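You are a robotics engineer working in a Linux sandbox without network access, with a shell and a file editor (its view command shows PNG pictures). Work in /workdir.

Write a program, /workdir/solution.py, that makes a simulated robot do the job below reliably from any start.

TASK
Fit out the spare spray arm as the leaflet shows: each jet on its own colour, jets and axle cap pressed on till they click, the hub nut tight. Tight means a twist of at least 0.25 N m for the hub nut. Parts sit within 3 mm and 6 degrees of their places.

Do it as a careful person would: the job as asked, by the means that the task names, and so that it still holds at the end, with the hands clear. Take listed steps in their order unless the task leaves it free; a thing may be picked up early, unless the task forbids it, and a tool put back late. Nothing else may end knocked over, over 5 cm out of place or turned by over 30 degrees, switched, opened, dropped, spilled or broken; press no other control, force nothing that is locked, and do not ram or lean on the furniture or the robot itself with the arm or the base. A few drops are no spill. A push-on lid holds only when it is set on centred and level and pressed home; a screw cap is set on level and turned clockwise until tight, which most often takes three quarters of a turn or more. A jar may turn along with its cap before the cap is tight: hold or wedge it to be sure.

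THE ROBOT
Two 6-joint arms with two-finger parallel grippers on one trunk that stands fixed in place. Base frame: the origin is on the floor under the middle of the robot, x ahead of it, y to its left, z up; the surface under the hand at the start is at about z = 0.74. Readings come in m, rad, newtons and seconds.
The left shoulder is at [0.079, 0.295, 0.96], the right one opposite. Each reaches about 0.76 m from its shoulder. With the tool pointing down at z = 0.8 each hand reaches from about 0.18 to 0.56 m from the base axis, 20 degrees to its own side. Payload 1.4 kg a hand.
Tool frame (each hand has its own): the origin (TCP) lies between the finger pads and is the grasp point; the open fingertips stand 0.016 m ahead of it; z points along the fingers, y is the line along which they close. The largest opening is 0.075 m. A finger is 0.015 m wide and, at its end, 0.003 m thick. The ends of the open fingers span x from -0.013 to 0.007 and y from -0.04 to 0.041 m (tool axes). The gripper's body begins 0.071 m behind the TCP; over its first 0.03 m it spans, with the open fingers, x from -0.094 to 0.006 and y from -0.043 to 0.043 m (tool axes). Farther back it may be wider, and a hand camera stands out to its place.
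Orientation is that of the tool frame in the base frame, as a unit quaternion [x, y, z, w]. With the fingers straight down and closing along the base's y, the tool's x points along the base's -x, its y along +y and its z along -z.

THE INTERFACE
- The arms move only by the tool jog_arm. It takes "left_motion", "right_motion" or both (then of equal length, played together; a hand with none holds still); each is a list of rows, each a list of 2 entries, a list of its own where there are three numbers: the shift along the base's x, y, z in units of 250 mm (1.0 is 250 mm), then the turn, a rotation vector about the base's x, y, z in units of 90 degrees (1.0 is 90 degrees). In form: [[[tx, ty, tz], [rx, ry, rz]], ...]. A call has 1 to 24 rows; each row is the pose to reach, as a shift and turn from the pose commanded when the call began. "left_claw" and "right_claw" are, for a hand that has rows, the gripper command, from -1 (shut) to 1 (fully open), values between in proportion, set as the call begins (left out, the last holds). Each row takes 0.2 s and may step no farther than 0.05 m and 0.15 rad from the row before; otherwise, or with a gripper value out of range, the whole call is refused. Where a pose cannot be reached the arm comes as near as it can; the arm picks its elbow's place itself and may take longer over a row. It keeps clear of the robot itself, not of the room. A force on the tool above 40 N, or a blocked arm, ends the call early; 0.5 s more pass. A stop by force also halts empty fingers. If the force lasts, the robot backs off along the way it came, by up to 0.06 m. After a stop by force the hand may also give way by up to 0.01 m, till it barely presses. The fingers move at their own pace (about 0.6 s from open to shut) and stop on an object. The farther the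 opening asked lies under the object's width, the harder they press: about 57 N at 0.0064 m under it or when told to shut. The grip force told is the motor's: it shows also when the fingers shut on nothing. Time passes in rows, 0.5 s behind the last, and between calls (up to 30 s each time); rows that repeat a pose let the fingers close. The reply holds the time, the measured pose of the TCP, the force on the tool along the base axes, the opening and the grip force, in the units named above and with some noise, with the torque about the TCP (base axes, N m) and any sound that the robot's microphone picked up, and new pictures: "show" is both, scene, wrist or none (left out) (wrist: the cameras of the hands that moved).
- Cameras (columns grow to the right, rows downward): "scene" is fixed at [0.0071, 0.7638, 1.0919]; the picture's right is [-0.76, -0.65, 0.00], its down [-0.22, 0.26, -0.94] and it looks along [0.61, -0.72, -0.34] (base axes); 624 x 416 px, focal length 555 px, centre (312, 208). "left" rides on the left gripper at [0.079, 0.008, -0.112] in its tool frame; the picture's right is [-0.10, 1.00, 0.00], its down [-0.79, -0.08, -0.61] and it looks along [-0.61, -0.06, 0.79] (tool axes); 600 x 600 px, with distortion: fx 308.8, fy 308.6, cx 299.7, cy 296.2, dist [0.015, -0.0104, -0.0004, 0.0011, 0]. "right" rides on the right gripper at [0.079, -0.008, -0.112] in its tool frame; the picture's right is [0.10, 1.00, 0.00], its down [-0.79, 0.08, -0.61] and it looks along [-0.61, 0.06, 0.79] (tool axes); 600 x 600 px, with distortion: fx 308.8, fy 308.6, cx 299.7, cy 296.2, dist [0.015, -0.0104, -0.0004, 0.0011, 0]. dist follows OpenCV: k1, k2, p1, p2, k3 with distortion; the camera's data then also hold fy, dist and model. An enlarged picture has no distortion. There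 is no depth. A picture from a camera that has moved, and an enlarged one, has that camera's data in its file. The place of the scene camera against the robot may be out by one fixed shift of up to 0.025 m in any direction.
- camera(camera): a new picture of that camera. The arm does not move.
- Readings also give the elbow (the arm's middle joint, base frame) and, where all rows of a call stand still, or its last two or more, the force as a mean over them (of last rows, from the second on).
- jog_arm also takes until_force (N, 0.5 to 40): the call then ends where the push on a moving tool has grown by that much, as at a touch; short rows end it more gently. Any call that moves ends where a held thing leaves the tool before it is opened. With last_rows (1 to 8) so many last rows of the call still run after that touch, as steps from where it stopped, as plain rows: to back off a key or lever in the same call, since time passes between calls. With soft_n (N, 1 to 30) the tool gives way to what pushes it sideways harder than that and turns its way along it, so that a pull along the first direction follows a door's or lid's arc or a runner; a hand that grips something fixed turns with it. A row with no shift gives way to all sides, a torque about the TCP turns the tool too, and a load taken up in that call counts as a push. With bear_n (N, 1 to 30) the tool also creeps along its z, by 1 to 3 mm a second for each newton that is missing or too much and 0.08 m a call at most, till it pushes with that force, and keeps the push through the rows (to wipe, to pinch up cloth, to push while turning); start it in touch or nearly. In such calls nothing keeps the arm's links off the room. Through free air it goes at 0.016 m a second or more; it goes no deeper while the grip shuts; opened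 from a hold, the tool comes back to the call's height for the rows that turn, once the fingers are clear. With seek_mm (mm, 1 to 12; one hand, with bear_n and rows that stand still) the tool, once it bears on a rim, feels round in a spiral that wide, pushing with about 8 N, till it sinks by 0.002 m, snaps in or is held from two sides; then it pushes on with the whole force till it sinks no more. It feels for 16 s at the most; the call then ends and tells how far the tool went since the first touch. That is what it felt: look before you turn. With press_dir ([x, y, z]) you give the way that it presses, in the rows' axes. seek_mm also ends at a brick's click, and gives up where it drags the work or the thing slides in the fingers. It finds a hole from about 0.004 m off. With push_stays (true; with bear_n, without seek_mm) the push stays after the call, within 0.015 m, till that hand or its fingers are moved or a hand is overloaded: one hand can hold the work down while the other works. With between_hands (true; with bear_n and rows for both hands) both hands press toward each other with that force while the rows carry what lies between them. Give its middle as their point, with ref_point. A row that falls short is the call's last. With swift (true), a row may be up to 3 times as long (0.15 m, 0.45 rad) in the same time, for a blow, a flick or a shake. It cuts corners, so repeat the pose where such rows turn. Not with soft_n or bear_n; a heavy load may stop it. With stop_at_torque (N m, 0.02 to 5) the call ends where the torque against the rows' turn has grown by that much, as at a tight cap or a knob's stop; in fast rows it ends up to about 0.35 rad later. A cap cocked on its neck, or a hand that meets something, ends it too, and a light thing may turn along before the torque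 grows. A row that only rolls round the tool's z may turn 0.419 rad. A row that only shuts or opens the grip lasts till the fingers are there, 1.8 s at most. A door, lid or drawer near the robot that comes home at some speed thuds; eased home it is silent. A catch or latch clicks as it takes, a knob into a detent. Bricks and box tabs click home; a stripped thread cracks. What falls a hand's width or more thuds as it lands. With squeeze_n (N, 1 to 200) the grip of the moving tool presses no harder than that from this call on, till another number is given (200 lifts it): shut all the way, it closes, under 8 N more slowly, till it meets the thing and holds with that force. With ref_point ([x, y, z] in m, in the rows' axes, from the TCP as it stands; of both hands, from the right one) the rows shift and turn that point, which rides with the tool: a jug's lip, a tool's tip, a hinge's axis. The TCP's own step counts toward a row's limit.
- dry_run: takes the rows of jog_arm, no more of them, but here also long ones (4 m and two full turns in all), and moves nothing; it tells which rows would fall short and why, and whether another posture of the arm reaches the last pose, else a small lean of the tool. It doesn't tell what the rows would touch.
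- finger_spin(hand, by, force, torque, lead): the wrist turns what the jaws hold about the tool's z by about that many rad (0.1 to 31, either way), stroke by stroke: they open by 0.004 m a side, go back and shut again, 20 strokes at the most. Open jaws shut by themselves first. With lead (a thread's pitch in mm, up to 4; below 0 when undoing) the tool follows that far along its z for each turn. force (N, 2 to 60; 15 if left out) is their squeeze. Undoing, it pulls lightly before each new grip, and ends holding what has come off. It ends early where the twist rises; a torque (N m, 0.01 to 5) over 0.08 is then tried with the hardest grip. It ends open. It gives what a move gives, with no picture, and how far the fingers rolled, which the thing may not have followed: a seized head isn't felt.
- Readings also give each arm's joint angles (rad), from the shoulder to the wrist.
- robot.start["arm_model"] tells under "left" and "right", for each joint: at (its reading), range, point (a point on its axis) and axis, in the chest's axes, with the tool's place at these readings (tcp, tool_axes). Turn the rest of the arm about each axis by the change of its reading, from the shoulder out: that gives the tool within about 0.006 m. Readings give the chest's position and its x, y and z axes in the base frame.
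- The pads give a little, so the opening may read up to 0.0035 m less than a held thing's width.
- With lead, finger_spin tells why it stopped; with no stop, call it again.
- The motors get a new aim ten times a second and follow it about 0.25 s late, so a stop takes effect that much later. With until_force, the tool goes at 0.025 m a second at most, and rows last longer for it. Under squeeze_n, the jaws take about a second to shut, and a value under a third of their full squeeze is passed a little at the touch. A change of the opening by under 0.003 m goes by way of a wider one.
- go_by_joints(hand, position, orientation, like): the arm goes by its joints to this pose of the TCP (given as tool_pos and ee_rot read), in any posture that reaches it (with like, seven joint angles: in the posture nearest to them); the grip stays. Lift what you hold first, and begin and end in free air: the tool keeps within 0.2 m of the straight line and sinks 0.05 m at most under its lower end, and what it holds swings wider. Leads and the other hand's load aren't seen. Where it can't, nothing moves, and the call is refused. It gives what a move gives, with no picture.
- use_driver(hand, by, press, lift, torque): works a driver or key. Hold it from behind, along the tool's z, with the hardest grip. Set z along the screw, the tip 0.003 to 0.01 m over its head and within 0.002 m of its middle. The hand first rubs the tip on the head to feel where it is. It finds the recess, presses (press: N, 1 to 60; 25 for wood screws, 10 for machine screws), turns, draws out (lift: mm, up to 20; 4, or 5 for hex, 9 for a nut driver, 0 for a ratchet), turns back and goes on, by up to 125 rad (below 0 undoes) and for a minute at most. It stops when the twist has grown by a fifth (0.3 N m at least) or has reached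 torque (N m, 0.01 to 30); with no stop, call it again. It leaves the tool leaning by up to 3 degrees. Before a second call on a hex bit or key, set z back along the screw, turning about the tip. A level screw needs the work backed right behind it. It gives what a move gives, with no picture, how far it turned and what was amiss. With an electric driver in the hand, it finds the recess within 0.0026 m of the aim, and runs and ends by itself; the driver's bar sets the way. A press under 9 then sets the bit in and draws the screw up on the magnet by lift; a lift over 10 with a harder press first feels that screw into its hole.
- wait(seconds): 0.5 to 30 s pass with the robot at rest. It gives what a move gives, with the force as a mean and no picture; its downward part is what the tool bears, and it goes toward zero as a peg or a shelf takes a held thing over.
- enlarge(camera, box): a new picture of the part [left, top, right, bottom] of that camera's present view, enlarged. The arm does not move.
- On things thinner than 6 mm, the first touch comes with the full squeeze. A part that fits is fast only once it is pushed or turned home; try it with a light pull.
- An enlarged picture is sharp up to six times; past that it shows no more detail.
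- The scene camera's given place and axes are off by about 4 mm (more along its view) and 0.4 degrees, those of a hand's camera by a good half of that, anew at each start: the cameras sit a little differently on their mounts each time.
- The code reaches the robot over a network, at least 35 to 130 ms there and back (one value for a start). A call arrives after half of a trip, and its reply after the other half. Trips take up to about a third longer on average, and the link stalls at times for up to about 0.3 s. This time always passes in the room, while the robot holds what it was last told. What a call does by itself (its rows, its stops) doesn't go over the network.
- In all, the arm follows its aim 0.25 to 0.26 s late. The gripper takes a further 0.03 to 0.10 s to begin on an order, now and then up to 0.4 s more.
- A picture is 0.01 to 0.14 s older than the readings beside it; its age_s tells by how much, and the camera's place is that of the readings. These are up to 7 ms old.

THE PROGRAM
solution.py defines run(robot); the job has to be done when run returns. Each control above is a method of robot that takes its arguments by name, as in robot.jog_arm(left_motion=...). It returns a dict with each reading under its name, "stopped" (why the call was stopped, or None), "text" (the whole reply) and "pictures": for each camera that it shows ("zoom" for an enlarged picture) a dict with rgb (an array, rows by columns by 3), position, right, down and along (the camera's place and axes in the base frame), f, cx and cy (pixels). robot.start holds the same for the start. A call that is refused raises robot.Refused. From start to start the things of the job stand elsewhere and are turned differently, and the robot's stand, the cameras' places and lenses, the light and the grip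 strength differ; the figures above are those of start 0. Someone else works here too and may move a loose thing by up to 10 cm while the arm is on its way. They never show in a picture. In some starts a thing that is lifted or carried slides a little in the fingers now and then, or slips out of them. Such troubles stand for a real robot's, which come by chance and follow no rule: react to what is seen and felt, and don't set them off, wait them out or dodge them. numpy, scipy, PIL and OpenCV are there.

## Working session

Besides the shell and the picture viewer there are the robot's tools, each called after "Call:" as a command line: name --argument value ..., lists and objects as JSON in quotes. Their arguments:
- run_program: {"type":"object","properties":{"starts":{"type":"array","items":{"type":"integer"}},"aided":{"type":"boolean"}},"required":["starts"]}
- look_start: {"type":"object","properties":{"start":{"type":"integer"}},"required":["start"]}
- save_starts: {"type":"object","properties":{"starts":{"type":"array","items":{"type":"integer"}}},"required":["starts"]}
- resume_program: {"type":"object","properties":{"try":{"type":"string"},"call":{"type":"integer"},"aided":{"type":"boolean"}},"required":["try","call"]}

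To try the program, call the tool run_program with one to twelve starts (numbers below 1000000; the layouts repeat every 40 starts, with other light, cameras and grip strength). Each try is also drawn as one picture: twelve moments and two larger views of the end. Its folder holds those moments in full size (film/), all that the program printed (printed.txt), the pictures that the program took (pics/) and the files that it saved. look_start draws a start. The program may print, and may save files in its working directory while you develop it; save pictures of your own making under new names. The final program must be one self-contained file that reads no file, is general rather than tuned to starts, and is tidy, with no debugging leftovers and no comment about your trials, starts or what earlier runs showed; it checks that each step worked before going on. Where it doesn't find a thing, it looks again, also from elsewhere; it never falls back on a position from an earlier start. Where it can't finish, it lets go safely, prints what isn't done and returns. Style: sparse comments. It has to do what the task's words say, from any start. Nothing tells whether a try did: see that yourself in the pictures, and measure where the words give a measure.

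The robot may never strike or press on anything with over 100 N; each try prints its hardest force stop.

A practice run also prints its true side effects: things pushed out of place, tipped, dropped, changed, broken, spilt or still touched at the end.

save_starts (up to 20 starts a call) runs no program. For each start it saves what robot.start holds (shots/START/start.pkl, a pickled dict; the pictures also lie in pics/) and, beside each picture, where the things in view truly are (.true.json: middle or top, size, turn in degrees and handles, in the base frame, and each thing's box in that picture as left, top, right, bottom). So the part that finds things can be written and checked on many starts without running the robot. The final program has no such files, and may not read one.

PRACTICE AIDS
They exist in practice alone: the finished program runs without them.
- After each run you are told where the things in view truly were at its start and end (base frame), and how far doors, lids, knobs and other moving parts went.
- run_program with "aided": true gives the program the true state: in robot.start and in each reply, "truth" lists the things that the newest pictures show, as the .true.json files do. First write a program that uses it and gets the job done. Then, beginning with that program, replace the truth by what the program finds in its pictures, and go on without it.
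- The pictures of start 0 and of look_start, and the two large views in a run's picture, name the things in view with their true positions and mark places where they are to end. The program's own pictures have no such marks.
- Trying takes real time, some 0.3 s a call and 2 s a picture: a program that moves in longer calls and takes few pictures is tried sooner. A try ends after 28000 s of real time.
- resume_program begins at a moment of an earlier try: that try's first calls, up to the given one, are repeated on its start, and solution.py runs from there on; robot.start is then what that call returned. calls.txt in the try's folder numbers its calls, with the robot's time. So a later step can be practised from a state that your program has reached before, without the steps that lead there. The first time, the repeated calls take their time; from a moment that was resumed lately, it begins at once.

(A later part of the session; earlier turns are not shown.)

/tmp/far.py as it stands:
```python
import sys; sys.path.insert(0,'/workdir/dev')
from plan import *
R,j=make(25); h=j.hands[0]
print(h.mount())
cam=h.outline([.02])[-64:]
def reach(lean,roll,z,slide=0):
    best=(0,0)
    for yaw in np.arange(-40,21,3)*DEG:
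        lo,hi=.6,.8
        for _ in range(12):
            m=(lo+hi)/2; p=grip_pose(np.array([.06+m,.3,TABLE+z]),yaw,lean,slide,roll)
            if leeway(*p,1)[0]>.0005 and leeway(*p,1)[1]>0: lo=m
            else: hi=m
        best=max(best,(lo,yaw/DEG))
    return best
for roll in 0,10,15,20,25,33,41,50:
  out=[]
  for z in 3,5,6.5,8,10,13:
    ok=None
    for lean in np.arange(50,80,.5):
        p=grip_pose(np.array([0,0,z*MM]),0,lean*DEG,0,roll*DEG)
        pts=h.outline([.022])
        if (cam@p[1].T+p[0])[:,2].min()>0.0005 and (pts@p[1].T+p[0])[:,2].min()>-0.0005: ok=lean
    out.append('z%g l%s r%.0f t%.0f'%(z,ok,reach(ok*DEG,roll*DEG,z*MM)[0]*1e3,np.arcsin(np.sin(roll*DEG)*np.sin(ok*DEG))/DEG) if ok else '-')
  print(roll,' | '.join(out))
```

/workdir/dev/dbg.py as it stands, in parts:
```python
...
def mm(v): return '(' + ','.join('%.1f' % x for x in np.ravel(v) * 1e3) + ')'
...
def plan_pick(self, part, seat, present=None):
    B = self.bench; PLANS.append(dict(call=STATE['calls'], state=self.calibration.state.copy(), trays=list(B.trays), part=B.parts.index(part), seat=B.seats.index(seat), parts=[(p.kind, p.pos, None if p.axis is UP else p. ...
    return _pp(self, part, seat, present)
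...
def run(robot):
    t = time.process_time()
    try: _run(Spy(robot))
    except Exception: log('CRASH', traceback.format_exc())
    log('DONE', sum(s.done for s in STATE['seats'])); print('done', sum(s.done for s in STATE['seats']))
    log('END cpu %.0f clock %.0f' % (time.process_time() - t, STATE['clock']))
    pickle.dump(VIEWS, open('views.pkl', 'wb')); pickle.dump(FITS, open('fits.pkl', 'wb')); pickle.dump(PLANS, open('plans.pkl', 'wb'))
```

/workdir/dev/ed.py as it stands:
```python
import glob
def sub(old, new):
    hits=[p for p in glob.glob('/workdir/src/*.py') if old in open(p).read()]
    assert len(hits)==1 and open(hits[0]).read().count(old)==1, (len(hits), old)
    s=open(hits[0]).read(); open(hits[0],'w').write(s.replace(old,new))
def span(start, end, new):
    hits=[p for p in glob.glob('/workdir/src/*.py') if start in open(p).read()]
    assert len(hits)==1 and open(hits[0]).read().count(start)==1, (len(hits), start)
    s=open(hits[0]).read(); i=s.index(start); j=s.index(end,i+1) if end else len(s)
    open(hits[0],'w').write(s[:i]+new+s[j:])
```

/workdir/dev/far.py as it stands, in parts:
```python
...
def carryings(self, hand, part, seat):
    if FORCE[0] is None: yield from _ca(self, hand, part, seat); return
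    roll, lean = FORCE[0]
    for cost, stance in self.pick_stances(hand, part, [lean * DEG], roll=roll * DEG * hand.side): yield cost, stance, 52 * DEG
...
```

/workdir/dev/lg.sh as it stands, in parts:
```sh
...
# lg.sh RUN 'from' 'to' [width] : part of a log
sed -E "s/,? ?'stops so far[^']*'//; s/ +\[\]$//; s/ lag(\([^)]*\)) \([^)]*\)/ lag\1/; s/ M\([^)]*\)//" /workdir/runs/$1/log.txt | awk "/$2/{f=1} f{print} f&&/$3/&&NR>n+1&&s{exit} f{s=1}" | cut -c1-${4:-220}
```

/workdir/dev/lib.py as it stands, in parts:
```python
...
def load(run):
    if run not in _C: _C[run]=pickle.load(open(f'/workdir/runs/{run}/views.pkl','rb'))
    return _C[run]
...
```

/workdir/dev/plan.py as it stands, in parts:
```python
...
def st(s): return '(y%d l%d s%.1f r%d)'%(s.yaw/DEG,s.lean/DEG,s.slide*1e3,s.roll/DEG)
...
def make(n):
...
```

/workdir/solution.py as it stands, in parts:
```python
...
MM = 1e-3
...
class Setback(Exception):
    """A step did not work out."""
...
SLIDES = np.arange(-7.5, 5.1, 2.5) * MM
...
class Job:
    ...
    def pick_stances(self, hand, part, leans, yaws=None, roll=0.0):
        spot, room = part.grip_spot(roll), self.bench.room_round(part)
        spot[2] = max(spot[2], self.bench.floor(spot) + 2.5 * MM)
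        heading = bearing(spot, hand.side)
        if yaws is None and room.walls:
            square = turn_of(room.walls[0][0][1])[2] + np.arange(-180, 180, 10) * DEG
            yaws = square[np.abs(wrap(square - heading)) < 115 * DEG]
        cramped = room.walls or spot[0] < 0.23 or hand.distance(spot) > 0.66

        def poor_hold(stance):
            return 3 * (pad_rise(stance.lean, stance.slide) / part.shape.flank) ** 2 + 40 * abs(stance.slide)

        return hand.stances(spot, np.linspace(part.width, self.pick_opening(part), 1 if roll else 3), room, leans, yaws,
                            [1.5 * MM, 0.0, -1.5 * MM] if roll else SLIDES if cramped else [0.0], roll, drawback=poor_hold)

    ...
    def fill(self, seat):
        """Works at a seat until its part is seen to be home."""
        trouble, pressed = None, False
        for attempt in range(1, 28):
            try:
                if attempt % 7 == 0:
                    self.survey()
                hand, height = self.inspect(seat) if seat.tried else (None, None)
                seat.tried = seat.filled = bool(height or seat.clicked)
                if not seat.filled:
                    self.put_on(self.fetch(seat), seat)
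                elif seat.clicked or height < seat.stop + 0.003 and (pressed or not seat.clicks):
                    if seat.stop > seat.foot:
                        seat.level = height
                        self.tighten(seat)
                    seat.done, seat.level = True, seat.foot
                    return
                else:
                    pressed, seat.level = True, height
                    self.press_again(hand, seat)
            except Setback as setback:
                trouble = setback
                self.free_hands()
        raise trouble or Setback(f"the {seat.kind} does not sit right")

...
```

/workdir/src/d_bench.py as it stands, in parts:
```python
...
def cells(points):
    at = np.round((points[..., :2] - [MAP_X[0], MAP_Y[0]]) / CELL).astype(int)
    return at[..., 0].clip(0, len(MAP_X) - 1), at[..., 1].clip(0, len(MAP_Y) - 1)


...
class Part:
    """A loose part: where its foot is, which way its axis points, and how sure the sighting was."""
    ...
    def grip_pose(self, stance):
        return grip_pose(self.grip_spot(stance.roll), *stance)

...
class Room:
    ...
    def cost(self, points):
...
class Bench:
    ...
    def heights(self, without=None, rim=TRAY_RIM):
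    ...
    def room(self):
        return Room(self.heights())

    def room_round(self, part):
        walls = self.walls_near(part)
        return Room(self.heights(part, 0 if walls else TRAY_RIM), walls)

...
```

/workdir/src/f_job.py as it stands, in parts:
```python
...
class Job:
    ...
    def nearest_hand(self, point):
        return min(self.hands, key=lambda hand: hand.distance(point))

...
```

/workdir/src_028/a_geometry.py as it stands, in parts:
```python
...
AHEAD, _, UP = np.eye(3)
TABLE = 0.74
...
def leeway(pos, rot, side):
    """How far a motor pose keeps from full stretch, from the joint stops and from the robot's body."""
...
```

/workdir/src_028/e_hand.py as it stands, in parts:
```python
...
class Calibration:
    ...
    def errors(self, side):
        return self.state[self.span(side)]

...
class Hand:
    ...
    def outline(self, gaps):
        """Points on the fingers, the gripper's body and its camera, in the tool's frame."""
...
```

Call:
run_program --starts '[105,225,265,65,49,119]' --aided true

```text
start 105: the program ran to its end; ended at 145 s after 66 calls; force stops 0; side effects: none; picture: runs/031_start105/film.png
truly, at the start (base frame, m): spare spray arm middle [0.515, -0.163, 0.766], turned -90.0 degrees; hub seal middle [0.454, 0.137, 0.755], turned -90.0 degrees; bearing bush middle [0.674, 0.072, 0.746], turned -174.0 degrees; thrust washer middle [0.529, -0.46, 0.754], turned -90.0 degrees; spray disc middle [0.42, -0.543, 0.751], turned -68.0 degrees; red spray jet middle [0.731, 0.227, 0.748], turned 167.0 degrees; blue spray jet middle [0.75, 0.117, 0.748], turned -3.0 degrees; yellow spray jet middle [0.621, -0.347, 0.748], turned 69.0 degrees; blue spray jet middle [0.581, 0.218, 0.752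], turned -176.0 degrees; yellow spray jet middle [0.352, -0.044, 0.748], turned 83.0 degrees; blue spray jet middle [0.655, -0.401, 0.748], turned -176.0 degrees; red spray jet middle [0.328, 0.246, 0.748], turned 118.0 degrees; hub nut middle [0.332, 0.022, 0.748], turned -16.0 degrees; axle cap middle [0.337, -0.343, 0.748], turned -152.0 degrees; green glass cloth middle [0.476, 0.39, 0.764], its own corners [[0.521, 0.433, 0.743], [0.487, 0.328, 0.741], [0.533, 0.345, 0.773], [0.449, 0.5, 0.741]], 20% lying open; grey narrow tray middle [0.489, 0.173, 0.747], turned -90.0 degrees
truly, at the end (base frame, m): spare spray arm middle [0.515, -0.163, 0.766], turned -90.0 degrees; hub seal middle [0.454, 0.137, 0.755], turned -90.0 degrees; bearing bush middle [0.674, 0.072, 0.746], turned -174.0 degrees; thrust washer middle [0.529, -0.46, 0.754], turned -90.0 degrees; spray disc middle [0.42, -0.543, 0.751], turned -68.0 degrees; red spray jet middle [0.731, 0.227, 0.748], turned 167.0 degrees; blue spray jet middle [0.419, -0.007, 0.748], turned -12.0 degrees; yellow spray jet middle [0.621, -0.347, 0.748], turned 69.0 degrees; blue spray jet middle [0.581, 0.218, 0.752], turned -176.0 degrees; yellow spray jet middle [0.352, -0.044, 0.748], turned 83.0 degrees; blue spray jet middle [0.655, -0.401, 0.748], turned -176.0 degrees; hub nut middle [0.332, 0.022, 0.748], turned -16.0 degrees; axle cap middle [0.337, -0.343, 0.748], turned -152.0 degrees; beige narrow tray middle [0.489, -0.498, 0.747], turned -90.0 degrees; green glass cloth middle [0.476, 0.39, 0.764], its own corners [[0.521, 0.433, 0.743], [0.487, 0.328, 0.741], [0.533, 0.345, 0.773], [0.449, 0.5, 0.741]], 20% lying open; red tea towel middle [0.509, -0.69, 0.76], its own corners [[0.392, -0.695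, 0.741], [0.483, -0.73, 0.741], [0.637, -0.639, 0.741], [0.544, -0.72, 0.774]], 17% lying open
done 0

start 225: the program ran to its end; ended at 144 s after 63 calls; force stops 0; side effects: none; picture: runs/031_start225/film.png
truly, at the start (base frame, m): spare spray arm middle [0.515, -0.163, 0.766], turned -90.0 degrees; hub seal middle [0.454, 0.137, 0.755], turned -90.0 degrees; bearing bush middle [0.674, 0.072, 0.746], turned -174.0 degrees; thrust washer middle [0.529, -0.46, 0.754], turned -90.0 degrees; spray disc middle [0.42, -0.543, 0.751], turned -68.0 degrees; red spray jet middle [0.731, 0.227, 0.748], turned 167.0 degrees; blue spray jet middle [0.75, 0.117, 0.748], turned -3.0 degrees; blue spray jet middle [0.581, 0.218, 0.752], turned -176.0 degrees; yellow spray jet middle [0.352, -0.044, 0.748], turned 83.0 degrees; blue spray jet middle [0.655, -0.401, 0.748], turned -176.0 degrees; red spray jet middle [0.328, 0.246, 0.748], turned 118.0 degrees; hub nut middle [0.332, 0.022, 0.748], turned -16.0 degrees; axle cap middle [0.337, -0.343, 0.748], turned -152.0 degrees; green glass cloth middle [0.476, 0.39, 0.764], its own corners [[0.521, 0.433, 0.743], [0.487, 0.328, 0.741], [0.533, 0.345, 0.773], [0.449, 0.5, 0.741]], 20% lying open; grey narrow tray middle [0.489, 0.173, 0.747], turned -90.0 degrees; beige narrow tray middle [0.489, -0.498, 0.747], turned -90.0 degrees
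truly, at the end (base frame, m): spare spray arm middle [0.515, -0.163, 0.766], turned -90.0 degrees; hub seal middle [0.454, 0.137, 0.755], turned -90.0 degrees; bearing bush middle [0.674, 0.072, 0.746], turned -174.0 degrees; thrust washer middle [0.529, -0.46, 0.754], turned -90.0 degrees; spray disc middle [0.42, -0.543, 0.751], turned -68.0 degrees; red spray jet middle [0.731, 0.227, 0.748], turned 167.0 degrees; blue spray jet middle [0.418, -0.005, 0.748], turned -11.0 degrees; yellow spray jet middle [0.621, -0.347, 0.748], turned 69.0 degrees; blue spray jet middle [0.581, 0.218, 0.752], turned -176.0 degrees; yellow spray jet middle [0.352, -0.044, 0.748], turned 83.0 degrees; blue spray jet middle [0.655, -0.401, 0.748], turned -176.0 degrees; red spray jet middle [0.328, 0.246, 0.748], turned 118.0 degrees; hub nut middle [0.332, 0.022, 0.748], turned -16.0 degrees; axle cap middle [0.337, -0.343, 0.748], turned -152.0 degrees; beige narrow tray middle [0.489, -0.498, 0.747], turned -90.0 degrees; green glass cloth middle [0.476, 0.39, 0.764], its own corners [[0.521, 0.433, 0.743], [0.487, 0.328, 0.741], [0.533, 0.345, 0.773], [0.449, 0.5, 0.741]], 20% lying open
done 0

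start 265: the program ran to its end; ended at 140 s after 61 calls; force stops 0; side effects: none; picture: runs/031_start265/film.png
truly, at the start (base frame, m): spare spray arm middle [0.515, -0.163, 0.766], turned -90.0 degrees; hub seal middle [0.454, 0.137, 0.755], turned -90.0 degrees; bearing bush middle [0.674, 0.072, 0.746], turned -174.0 degrees; thrust washer middle [0.529, -0.46, 0.754], turned -90.0 degrees; spray disc middle [0.42, -0.543, 0.751], turned -68.0 degrees; red spray jet middle [0.731, 0.227, 0.748], turned 167.0 degrees; blue spray jet middle [0.75, 0.117, 0.748], turned -3.0 degrees; yellow spray jet middle [0.621, -0.347, 0.748], turned 69.0 degrees; blue spray jet middle [0.581, 0.218, 0.752], turned -176.0 degrees; yellow spray jet middle [0.352, -0.044, 0.748], turned 83.0 degrees; blue spray jet middle [0.655, -0.401, 0.748], turned -176.0 degrees; red spray jet middle [0.328, 0.246, 0.748], turned 118.0 degrees; hub nut middle [0.332, 0.022, 0.748], turned -16.0 degrees; axle cap middle [0.337, -0.343, 0.748], turned -152.0 degrees; green glass cloth middle [0.476, 0.39, 0.764], its own corners [[0.521, 0.433, 0.743], [0.487, 0.328, 0.741], [0.533, 0.345, 0.773], [0.449, 0.5, 0.741]], 20% lying open; beige narrow tray middle [0.489, -0.498, 0.747], turned -90.0 degrees
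truly, at the end (base frame, m): spare spray arm middle [0.515, -0.163, 0.766], turned -90.0 degrees; hub seal middle [0.454, 0.137, 0.755], turned -90.0 degrees; bearing bush middle [0.674, 0.072, 0.746], turned -174.0 degrees; thrust washer middle [0.529, -0.46, 0.754], turned -90.0 degrees; spray disc middle [0.42, -0.543, 0.751], turned -68.0 degrees; red spray jet middle [0.731, 0.227, 0.748], turned 167.0 degrees; blue spray jet middle [0.417, -0.002, 0.748], turned -14.0 degrees; yellow spray jet middle [0.621, -0.347, 0.748], turned 69.0 degrees; blue spray jet middle [0.581, 0.218, 0.752], turned -176.0 degrees; yellow spray jet middle [0.352, -0.044, 0.748], turned 83.0 degrees; blue spray jet middle [0.655, -0.401, 0.748], turned -176.0 degrees; hub nut middle [0.332, 0.022, 0.748], turned -16.0 degrees; axle cap middle [0.337, -0.343, 0.748], turned -152.0 degrees; beige narrow tray middle [0.489, -0.498, 0.747], turned -90.0 degrees; green glass cloth middle [0.476, 0.39, 0.764], its own corners [[0.521, 0.433, 0.743], [0.487, 0.328, 0.741], [0.533, 0.345, 0.773], [0.449, 0.5, 0.741]], 20% lying open; red tea towel middle [0.509, -0.69, 0.76], its own corners [[0.392, -0.695, 0.741], [0.483, -0.73, 0.741], [0.637, -0.639, 0.741], [0.544, -0.72, 0.774]], 17% lying open
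done 0

start 65: the program ran to its end; ended at 140 s after 62 calls; force stops 0; side effects: none; picture: runs/031_start65/film.png
truly, at the start (base frame, m): spare spray arm middle [0.515, -0.163, 0.766], turned -90.0 degrees; hub seal middle [0.454, 0.137, 0.755], turned -90.0 degrees; bearing bush middle [0.674, 0.072, 0.746], turned -174.0 degrees; thrust washer middle [0.529, -0.46, 0.754], turned -90.0 degrees; spray disc middle [0.42, -0.543, 0.751], turned -68.0 degrees; red spray jet middle [0.731, 0.227, 0.748], turned 167.0 degrees; blue spray jet middle [0.75, 0.117, 0.748], turned -3.0 degrees; yellow spray jet middle [0.621, -0.347, 0.748], turned 69.0 degrees; blue spray jet middle [0.581, 0.218, 0.752], turned -176.0 degrees; yellow spray jet middle [0.352, -0.044, 0.748], turned 83.0 degrees; blue spray jet middle [0.655, -0.401, 0.748], turned -176.0 degrees; red spray jet middle [0.328, 0.246, 0.748], turned 118.0 degrees; hub nut middle [0.332, 0.022, 0.748], turned -16.0 degrees; axle cap middle [0.337, -0.343, 0.748], turned -152.0 degrees; green glass cloth middle [0.476, 0.39, 0.764], its own corners [[0.521, 0.433, 0.743], [0.487, 0.328, 0.741], [0.533, 0.345, 0.773], [0.449, 0.5, 0.741]], 20% lying open; grey narrow tray middle [0.489, 0.173, 0.747], turned -90.0 degrees
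truly, at the end (base frame, m): spare spray arm middle [0.515, -0.163, 0.766], turned -90.0 degrees; hub seal middle [0.454, 0.137, 0.755], turned -90.0 degrees; bearing bush middle [0.674, 0.072, 0.746], turned -174.0 degrees; thrust washer middle [0.529, -0.46, 0.754], turned -90.0 degrees; spray disc middle [0.42, -0.543, 0.751], turned -68.0 degrees; red spray jet middle [0.731, 0.227, 0.748], turned 167.0 degrees; blue spray jet middle [0.417, -0.004, 0.748], turned -15.0 degrees; yellow spray jet middle [0.621, -0.347, 0.748], turned 69.0 degrees; blue spray jet middle [0.581, 0.218, 0.752], turned -176.0 degrees; yellow spray jet middle [0.352, -0.044, 0.748], turned 83.0 degrees; blue spray jet middle [0.655, -0.401, 0.748], turned -176.0 degrees; hub nut middle [0.332, 0.022, 0.748], turned -16.0 degrees; axle cap middle [0.337, -0.343, 0.748], turned -152.0 degrees; beige narrow tray middle [0.489, -0.498, 0.747], turned -90.0 degrees; red tea towel middle [0.509, -0.69, 0.76], its own corners [[0.392, -0.695, 0.741], [0.483, -0.73, 0.741], [0.637, -0.639, 0.741], [0.544, -0.72, 0.774]], 17% lying open
done 0

start 49: the program ran to its end; ended at 133 s after 62 calls; force stops 0; side effects: none; picture: runs/031_start49/film.png
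truly, at the start (base frame, m): spare spray arm middle [0.515, -0.161, 0.766], turned -88.0 degrees; hub seal middle [0.454, 0.137, 0.755], turned -90.0 degrees; bearing bush middle [0.307, -0.039, 0.746], turned 59.0 degrees; thrust washer middle [0.529, -0.46, 0.754], turned -90.0 degrees; spray disc middle [0.377, -0.497, 0.751], turned -124.0 degrees; red spray jet middle [0.672, -0.007, 0.748], turned -54.0 degrees; blue spray jet middle [0.512, 0.222, 0.752], turned 50.0 degrees; yellow spray jet middle [0.319, -0.404, 0.748], turned 82.0 degrees; blue spray jet middle [0.553, 0.241, 0.752], turned 27.0 degrees; yellow spray jet middle [0.339, 0.066, 0.748], turned 119.0 degrees; blue spray jet middle [0.717, -0.548, 0.748], turned 70.0 degrees; red spray jet middle [0.33, 0.17, 0.748], turned -60.0 degrees; hub nut middle [0.376, 0.011, 0.748], turned -139.0 degrees; axle cap middle [0.493, -0.436, 0.752], turned -129.0 degrees; green glass cloth middle [0.476, 0.39, 0.764], its own corners [[0.521, 0.433, 0.743], [0.487, 0.328, 0.741], [0.533, 0.345, 0.773], [0.449, 0.5, 0.741]], 20% lying open; grey narrow tray middle [0.489, 0.173, 0.747], turned -90.0 degrees
truly, at the end (base frame, m): spare spray arm middle [0.515, -0.161, 0.766], turned -88.0 degrees; hub seal middle [0.454, 0.137, 0.755], turned -90.0 degrees; bearing bush middle [0.307, -0.039, 0.746], turned 59.0 degrees; thrust washer middle [0.529, -0.46, 0.754], turned -90.0 degrees; spray disc middle [0.377, -0.497, 0.751], turned -124.0 degrees; red spray jet middle [0.672, -0.007, 0.748], turned -54.0 degrees; blue spray jet middle [0.512, 0.222, 0.752], turned 50.0 degrees; yellow spray jet middle [0.319, -0.404, 0.748], turned 82.0 degrees; blue spray jet middle [0.553, 0.241, 0.752],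 turned 27.0 degrees; yellow spray jet middle [0.339, 0.066, 0.748], turned 119.0 degrees; blue spray jet middle [0.418, -0.161, 0.748], turned 102.0 degrees; red spray jet middle [0.33, 0.17, 0.748], turned -60.0 degrees; hub nut middle [0.376, 0.011, 0.748], turned -139.0 degrees; axle cap middle [0.493, -0.436, 0.752], turned -129.0 degrees; beige narrow tray middle [0.489, -0.498, 0.747], turned -90.0 degrees; green glass cloth middle [0.476, 0.39, 0.764], its own corners [[0.521, 0.433, 0.743], [0.487, 0.328, 0.741], [0.533, 0.345, 0.773], [0.449, 0.5, 0.741]], 20% lying open
done 0

start 119: the program ran to its end; ended at 137 s after 66 calls; force stops 0; side effects: none; picture: runs/031_start119/film.png
truly, at the start (base frame, m): spare spray arm middle [0.55, -0.127, 0.766], turned -90.0 degrees; hub seal middle [0.501, 0.169, 0.755], turned -93.0 degrees; bearing bush middle [0.371, 0.371, 0.746], turned -20.0 degrees; thrust washer middle [0.556, -0.417, 0.754], turned -78.0 degrees; spray disc middle [0.511, -0.476, 0.751], turned 57.0 degrees; red spray jet middle [0.433, 0.325, 0.748], turned -172.0 degrees; blue spray jet middle [0.402, 0.272, 0.752], turned 114.0 degrees; yellow spray jet middle [0.694, -0.473, 0.748], turned -161.0 degrees; blue spray jet middle [0.655, 0.248, 0.752], turned -113.0 degrees; yellow spray jet middle [0.35, 0.25, 0.748], turned 33.0 degrees; blue spray jet middle [0.373, -0.375, 0.748], turned -3.0 degrees; red spray jet middle [0.738, 0.285, 0.748], turned -158.0 degrees; hub nut middle [0.397, 0.025, 0.748], turned 120.0 degrees; axle cap middle [0.373, -0.269, 0.748], turned -179.0 degrees; green glass cloth middle [0.511, 0.425, 0.764], its own corners [[0.556, 0.468, 0.743], [0.522, 0.364, 0.741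], [0.569, 0.381, 0.773], [0.484, 0.536, 0.741]], 20% lying open; beige narrow tray middle [0.525, -0.463, 0.747], turned -78.0 degrees
truly, at the end (base frame, m): spare spray arm middle [0.55, -0.127, 0.766], turned -90.0 degrees; hub seal middle [0.501, 0.169, 0.755], turned -93.0 degrees; bearing bush middle [0.371, 0.371, 0.746], turned -20.0 degrees; thrust washer middle [0.556, -0.417, 0.754], turned -78.0 degrees; spray disc middle [0.511, -0.476, 0.751], turned 57.0 degrees; red spray jet middle [0.433, 0.325, 0.748], turned -172.0 degrees; blue spray jet middle [0.402, 0.272, 0.752], turned 114.0 degrees; yellow spray jet middle [0.694, -0.473, 0.748], turned -161.0 degrees; blue spray jet middle [0.655, 0.248, 0.752], turned -113.0 degrees; yellow spray jet middle [0.35, 0.25, 0.748], turned 33.0 degrees; blue spray jet middle [0.373, -0.375, 0.748], turned -3.0 degrees; red spray jet middle [0.404, -0.071, 0.748], turned 177.0 degrees; hub nut middle [0.397, 0.025, 0.748], turned 120.0 degrees; axle cap middle [0.373, -0.269, 0.748], turned -179.0 degrees; green glass cloth middle [0.511, 0.425, 0.764], its own corners [[0.556, 0.468, 0.743], [0.522, 0.364, 0.741], [0.569, 0.381, 0.773], [0.484, 0.536, 0.741]], 20% lying open; beige narrow tray middle [0.525, -0.463, 0.747], turned -78.0 degrees
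done 0
```

```bash
cd /workdir; for d in runs/031_*; do echo "== $d"; grep -E ">pick|^RESULT|^!" $d/log.txt | cut -c1-100 | tr '\n' ' '; echo; done; cd dev; export OMP_NUM_THREADS=1; cat > pp.py <<'EOF'
# pp.py RUN index... : replay plan_pick with the state of that moment
from plan import *
def restore(run,i):
    d=pickle.load(open(f'/workdir/runs/{run}/plans.pkl','rb'))[i]; R,j=make(int(run.split('start')[1])); B=j.bench
    j.calibration.state=d['state']; B.trays=d['trays']; B.parts=[Part(k,p,UP if a is None else a,w) for k,p,a,w in d['parts']]
    B.clutter=cv2.imdecode(d['clutter'],0).astype(np.float32)/800
    return j,B.parts[d['part']],B.seats[d['seat']]
if __name__=='__main__':
  for i in sys.argv[2:]:
    j,p,seat=restore(sys.argv[1],int(i)); B=j.bench; h=j.nearest_hand(p.pos); print(p.kind,mm(p.pos),mm(j.calibration.errors(h.side)))
    for c,s,_ in sorted(j.carryings(h,p,seat),key=lambda c:c[0])[:5]:
        pose=p.grip_pose(s); pts=h.outline([.016]); cl=pts@pose[1].T+pose[0]; room=B.room_round(p); d=TABLE+room.heights[cells(cl)]-cl[:,2]
        print('%.1f %s room%.1f slack%.1f'%(c,st(s),room.cost(cl),h.leeway(*pose)[0]*1e3),'%.1f'%(d.max()*1e3),mm(pts[d.argmax()]),mm(cl[d.argmax()]))
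    cv2.imwrite('/tmp/s.png',cv2.resize((B.heights()*4000).clip(0,255).astype(np.uint8)[80:420,50:800],None,fx=1.4,fy=1.4))
EOF
python3 pp.py 031_start225 -1; python3 pp.py 031_start105 -1
```

```text
== runs/031_start105
>pick L blue jet(747.0,117.8,739.8) w1.00 (y-15 l55 s0.0 r13) t108 c45 RESULT ok None 0 
== runs/031_start119
>pick L red jet(750.3,286.0,740.0) w1.00 (y-11 l51 s0.0 r0) t104 c45 RESULT ok None 0 
== runs/031_start225
>pick L blue jet(746.5,118.9,739.8) w1.00 (y-15 l55 s0.0 r13) t109 c45 RESULT ok None 0 
== runs/031_start265
>pick L blue jet(747.8,118.5,739.8) w1.00 (y-15 l55 s-1.5 r25) t108 c45 RESULT ok None 0 
== runs/031_start49
>pick R blue jet(714.6,-552.7,740.3) w1.00 (y-21 l53 s0.0 r0) t101 c44 RESULT ok None 0 
== runs/031_start65
>pick L blue jet(746.5,119.8,739.7) w1.00 (y-15 l55 s-1.5 r13) t108 c45 RESULT ok None 0 
blue jet [746.5 118.9 739.8] [  5.6  -0.4   1.1 -24.3  23.2  -4.1   1.1 -18.3  -0.2  -5.    0.1   1.2   0.9   4.2   8.4]
9.9 (y-14 l55 s0.0 r13) room0.6 slack1.7 -1.6 [ 105.    -2.  -123.4] [587.8 181.7 745.6]
10.3 (y-4 l57 s0.0 r25) room0.1 slack1.8 -1.2 [ 105.    -2.  -123.4] [584.5 172.4 745.2]
10.5 (y-14 l55 s0.0 r25) room1.2 slack3.1 -1.4 [  6.4 -10.5  15.9] [741.6 110.4 741.4]
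11.1 (y-14 l56 s0.0 r19) room2.6 slack5.0 -0.8 [ 105.    -2.  -123.4] [591.8 191.  744.8]
11.1 (y-14 l54 s0.0 r25) room0.6 slack0.4 -1.4 [  6.4 -10.5  15.9] [741.5 110.4 741.4]
blue jet [747.  117.8 739.8] [  6.2  -0.9  -0.6 -13.4  15.9  -8.5   2.  -13.9  -0.2  -4.2   0.9   1.4   0.8   3.    8.2]
9.9 (y-14 l55 s0.0 r13) room0.6 slack1.7 -1.6 [ 105.    -2.  -123.4] [588.4 180.8 745.6]
10.4 (y-4 l57 s0.0 r25) room0.1 slack1.7 -1.2 [ 105.    -2.  -123.4] [585.  171.6 745.2]
10.5 (y-14 l55 s0.0 r25) room1.3 slack3.1 -1.3 [  6.4 -10.5  15.9] [742.1 109.3 741.3]
11.2 (y-14 l54 s0.0 r25) room0.6 slack0.3 -1.4 [  6.4 -10.5  15.9] [742.  109.3 741.4]
11.2 (y-14 l55 s-1.5 r19) room1.7 slack3.7 -2.0 [  6.4 -10.5  15.9] [741.1 109.1 742. ]
```

View /tmp/s.png

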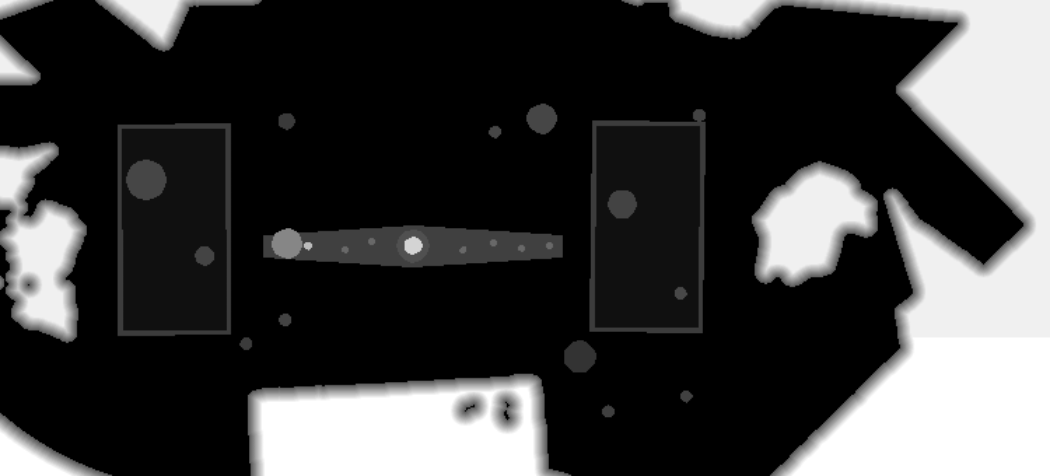

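```bash
cd /workdir; grep -nE "push_home.*= False|>press_again|foot_height" runs/029_start81/log.txt | cut -c1-170 | grep -B1 -A1 -E "False|again" | head -24; grep -nE "push_home.*= False" runs/029_start76/log.txt | cut -c1-170; cat runs/02[4569]_*/log.txt | grep -E "push_home.*= False" | awk '{print $3,$4}' | sort | uniq -c
```

```text
410:  foot_height L (533.5,-113.0,740.2) = 0.026 (2.4,-1.5,24.4)
418: >press_again L seat[bush 0] t466 c361
430:   foot_height L (536.3,-114.5,740.5) = 0.029 (4.4,-3.5,27.0)
--
676:  foot_height R (523.9,-268.3,739.7) = 0.041 (0.0,0.6,39.7)
678: push_home R seat[washer -150] (523.9,-268.3,739.7) = False TRUE(0.4,0.7,45.8) tilt1 yaw-74 arm(528.0,-108.0)-4
695:  foot_height R (523.6,-268.7,739.5) = 0.042 (-0.1,0.5,39.4)
697:  foot_height R (523.6,-268.7,739.5) = 0.041 (-0.1,0.5,40.1)
699: push_home R seat[washer -150] (523.6,-268.7,739.5) = False TRUE(-0.6,0.6,45.8) tilt1 yaw-74 arm(528.0,-108.0)-4
715:  foot_height R (525.0,-269.1,739.7) = 0.042 (-0.3,-0.1,39.6)
717:  foot_height R (525.0,-269.1,739.7) = 0.041 (-0.6,0.7,40.5)
719: push_home R seat[washer -150] (525.0,-269.1,739.7) = False TRUE(1.4,0.7,45.8) tilt1 yaw-74 arm(528.0,-108.0)-4
743:  foot_height R (523.3,-269.1,739.9) = 0.022 (-0.0,0.4,19.6)
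649: push_home R seat[washer -150] (361.7,-240.8,739.9) = False TRUE(1.8,0.9,50.8) tilt0 yaw-68 arm(368.0,-92.0)-3
      4 seat[cap -150]
     67 seat[red jet
      5 seat[seal 0]
     19 seat[washer -150]
      2 seat[yellow jet
```

```bash
cd /workdir; sed -n 385,440p runs/029_start81/log.txt | sed -E "s/,? ?'stops so far[^']*'//; s/ +\[\]$//; s/ lag(\([^)]*\)) \([^)]*\)/ lag\1/; s/ M\([^)]*\)//" | cut -c1-190
```

```text
	 l 437.3 n1 (618.7,211.6,764.2) (-10.7,35.0) lag(0.3,-0.2,0.8) F(1.7,-0.6,0.3) gap(33.5)   
	 l 438.5 n3 (618.1,211.7,781.0) (-10.7,34.8) lag(-0.3,-0.0,-2.3) F(2.1,0.3,-2.5) gap(33.5)   
	 l 446.4 n33 (530.5,-107.3,827.5) (-40.8,34.8) lag(0.6,1.0,1.5) F(4.1,-2.6,0.6) gap(33.5)   
  held_part v79 bush (534.4,-110.7,806.7) (2.6,-0.6,1000.0) = fit(533.7,-110.1,806.9)(0.01,-0.00,1.00) s0.99 n154 q0.99 
 measure_load L = None bush(8.3,0.0,19.3)(-0.58,0.00,-0.82) w1.00
 sight_arm v80 = [(533.5,-112.7,740.2) R(-0.0,-0.0,-1.4)] 
	 l 447.5 n1 (529.9,-108.2,824.3) (-40.9,34.6) lag(0.1,1.6,0.4) F(-2.5,3.0,0.0) gap(33.5)   
	 l 448.3 n1 (529.8,-109.7,823.3) (-40.9,34.7) lag(-0.3,1.1,1.4) F(1.3,-1.7,1.1) gap(33.5)   
	 l 449.1 n1 (530.1,-109.6,822.1) (-40.9,34.8) lag(-0.3,1.3,2.2) F(-3.2,2.4,3.0) gap(33.5)   
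	 l 450.0 n1 (530.2,-110.0,818.6) (-40.9,34.6) lag(-0.4,1.0,0.7) F(5.1,-4.3,1.0) gap(33.5)   
 sight_arm v81 = [(533.6,-113.1,740.2) R(-0.1,-0.0,-1.4)] 
	 l 450.9 n1 (530.0,-110.0,817.1) (-40.9,34.6) lag(-0.6,1.2,1.2) F(-0.9,1.3,2.3) gap(33.5)   
	 l 451.6 n1 (530.0,-109.8,814.5) (-41.0,34.6) lag(-0.9,1.6,0.7) F(-9.9,8.8,0.3) gap(33.5)   
	 l 452.4 n1 (530.2,-110.9,811.9) (-41.0,34.6) lag(-0.9,0.8,1.1) F(2.7,-2.6,0.8) gap(33.5)   
	 l 453.2 n1 (530.3,-110.4,809.8) (-40.9,34.6) lag(-0.9,0.9,2.0) F(-2.3,2.9,2.1) gap(33.5)   
	 l 454.0 n1 (530.7,-110.0,806.3) (-40.9,34.6) lag(-0.5,1.2,1.5) F(-0.7,0.8,1.6) gap(33.5)   
	 l 454.8 n1 (530.7,-110.2,802.4) (-41.0,34.5) lag(-0.3,1.1,0.6) F(-1.8,2.6,1.7) gap(33.5)   
	 l 455.5 n1 (530.4,-110.4,800.3) (-40.9,34.5) lag(-0.5,1.0,1.5) F(-0.4,0.4,1.9) gap(33.5)   
	 l 456.6 n1 (530.0,-109.9,794.4) (-41.0,34.3) lag(-0.9,1.4,-1.4) F(-6.8,6.7,0.3) gap(33.5)   
	 l 457.4 n1 (530.5,-110.1,793.2) (-41.0,34.5) lag(-0.6,1.4,0.4) F(-6.7,5.8,1.2) gap(33.5)   
	 l 458.2 n1 (530.1,-110.5,790.9) (-40.9,34.3) lag(-1.0,1.2,1.1) F(-2.3,1.8,2.2) gap(33.5)   
	 l 458.9 n1 (530.3,-110.1,787.7) (-40.9,34.5) lag(-1.0,1.4,0.9) F(1.1,-1.9,1.8) gap(33.5)   
	 l 459.7 n1 (530.6,-110.9,785.9) (-40.9,34.7) lag(-0.7,0.8,2.1) F(-2.7,2.8,3.3) gap(33.5)   
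	 l 460.5 n1 (532.0,-111.7,785.8) (-41.0,35.1) lag(0.9,-0.4,4.9) F(3.4,-3.4,5.4) gap(33.5)   
	 l 461.6 n2 (532.5,-111.6,785.1) (-40.9,35.6) lag(2.5,-1.2,7.1) F(-1.7,1.2,8.1) gap(33.5)   
  foot_height L (533.5,-113.0,740.2) = 0.026 (2.4,-1.5,24.4)
	 l 462.8 n3 (534.0,-112.0,786.3) (-40.9,35.1) lag(1.5,-0.4,1.4) F(-5.6,4.3,1.6) gap(33.5)   
	 l 463.7 n1 (533.9,-112.6,786.2) (-40.8,35.1) lag(1.4,-0.9,1.4) F(-2.4,2.4,0.0) gap(43.7)   
	 l 466.3 n10 (532.5,-111.4,833.8) (-40.9,34.5) lag(-0.1,0.9,-3.2) F(6.5,-6.0,-0.8) gap(43.7)   
 push_home L seat[bush 0] (533.5,-113.0,740.2) = True TRUE(1.0,0.0,26.0) tilt0 yaw18 arm(526.0,-102.0)0
 sight_arm v82 = [(540.1,-118.1,740.9) R(-0.1,-0.1,-1.4)] 
  part_on_post v83 bush (540.1,-118.0,766.9) 0.027 = fit(540.8,-118.6,770.3)(0.01,-0.01,1.00) s0.78 n111 q0.85 
 height_on L seat[bush 0] [(540.1,-118.1,740.9) R(-0.1,-0.1,-1.4)] = 0.029 h29.4 TRUE(1.0,0.0,26.0) tilt0 yaw18 arm(526.0,-102.0)0
 >press_again L seat[bush 0] t466 c361
	 l 473.8 n26 (535.3,-113.3,820.9) (-40.8,39.6) lag(0.1,0.7,-0.5) F(7.2,-6.0,-1.7) gap(56.6)   
  sight_arm v84 = [(536.4,-114.5,740.5) R(-0.1,-0.0,-1.3)] 
	 l 476.2 n7 (532.4,-109.8,798.3) (-40.8,39.8) lag(0.4,0.9,1.6) F(-0.6,-0.1,1.9) gap(56.6)   
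	 l 476.9 n1 (531.9,-110.1,794.8) (-40.8,39.7) lag(0.2,1.1,1.1) F(-0.2,0.4,2.7) gap(56.6)   
	 l 477.7 n1 (531.9,-110.1,792.6) (-40.8,39.7) lag(0.2,1.4,1.9) F(2.0,-1.3,1.4) gap(56.6)   
	 l 478.5 n1 (531.5,-110.3,791.1) (-40.9,39.7) lag(-0.2,1.5,1.3) F(-0.2,1.1,3.1) gap(56.6)   
	 l 480.0 n1 (531.7,-111.4,790.6) (-40.9,39.8) lag(0.0,0.4,0.8) F(-7.1,5.3,0.9) gap(33.5)   
	 l 480.8 n1 (531.7,-110.9,789.4) (-40.9,39.8) lag(0.1,0.2,2.6) F(-0.1,0.2,3.5) gap(33.5)   
	 l 481.6 n1 (533.6,-111.9,789.2) (-40.8,40.5) lag(2.1,-1.2,5.3) F(6.8,-4.7,4.9) gap(33.5)   
	 l 482.3 n1 (534.2,-112.5,788.6) (-40.9,41.1) lag(4.2,-3.0,7.6) F(2.1,-2.2,6.9) gap(33.5)   
	 l 483.3 n2 (535.2,-113.3,788.4) (-40.8,42.1) lag(7.1,-5.4,10.2) F(3.7,-1.9,8.2) gap(33.5)   
   foot_height L (536.3,-114.5,740.5) = 0.029 (4.4,-3.5,27.0)
	 l 485.1 n6 (536.5,-113.2,789.9) (-40.7,40.2) lag(1.1,0.2,1.4) F(-7.5,6.4,0.9) gap(33.5)   
	 l 486.1 n1 (536.5,-112.9,788.9) (-40.8,40.1) lag(1.1,0.5,0.5) F(-7.1,6.3,0.7) gap(43.7)   
	 l 487.9 n6 (535.8,-113.7,838.9) (-40.9,40.0) lag(0.4,0.4,-1.7) F(10.8,-9.2,-0.2) gap(43.7)   
  push_home L seat[bush 0] (536.3,-114.5,740.5) = True TRUE(0.0,0.0,26.0) tilt0 yaw18 arm(531.0,-106.0)0
 sight_arm v85 = [(540.7,-118.2,740.9) R(-0.1,-0.1,-1.4)] 
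  part_on_post v86 bush (540.7,-118.1,766.9) 0.027 = fit(540.5,-117.9,767.3)(0.00,0.00,1.00) s0.77 n110 q0.84 
 height_on L seat[bush 0] [(540.7,-118.2,740.9) R(-0.1,-0.1,-1.4)] = 0.026 h26.4 TRUE(0.0,0.0,26.0) tilt0 yaw18 arm(531.0,-106.0)0
>fill seat[nut 0] t488 c378
 plan_pick nut(396.7,272.2,743.4) w0.82 seat[nut 0] = [L (y29 l40 s0.0 r0) None] 
	 l 497.1 n31 (394.5,269.1,824.2) (29.0,39.8) lag(2.8,-0.4,-0.1) F(3.8,-1.6,-2.2) gap(74.9)   
```

```bash
cd /workdir/dev; python3 - <<'EOF'
from ed import *
sub("[1.5 * MM, 0.0, -1.5 * MM] if roll else SLIDES","np.arange(-3, 2, 1.5) * MM if roll else SLIDES")
sub("trouble, pressed = None, False","troubles, pressed = [], False")
sub("                trouble = setback\n","                troubles.append(str(setback))\n")
sub("""raise trouble or Setback(f"the {seat.kind} does not sit right")""","""raise Setback("; ".join(dict.fromkeys(troubles)) or f"the {seat.kind} does not sit right")""")
EOF
cd ..
cat src/*.py dev/dbg.py > solution.py; cp -r src src_032; awk 'length>130' solution.py | wc -l
```

```text
12
```

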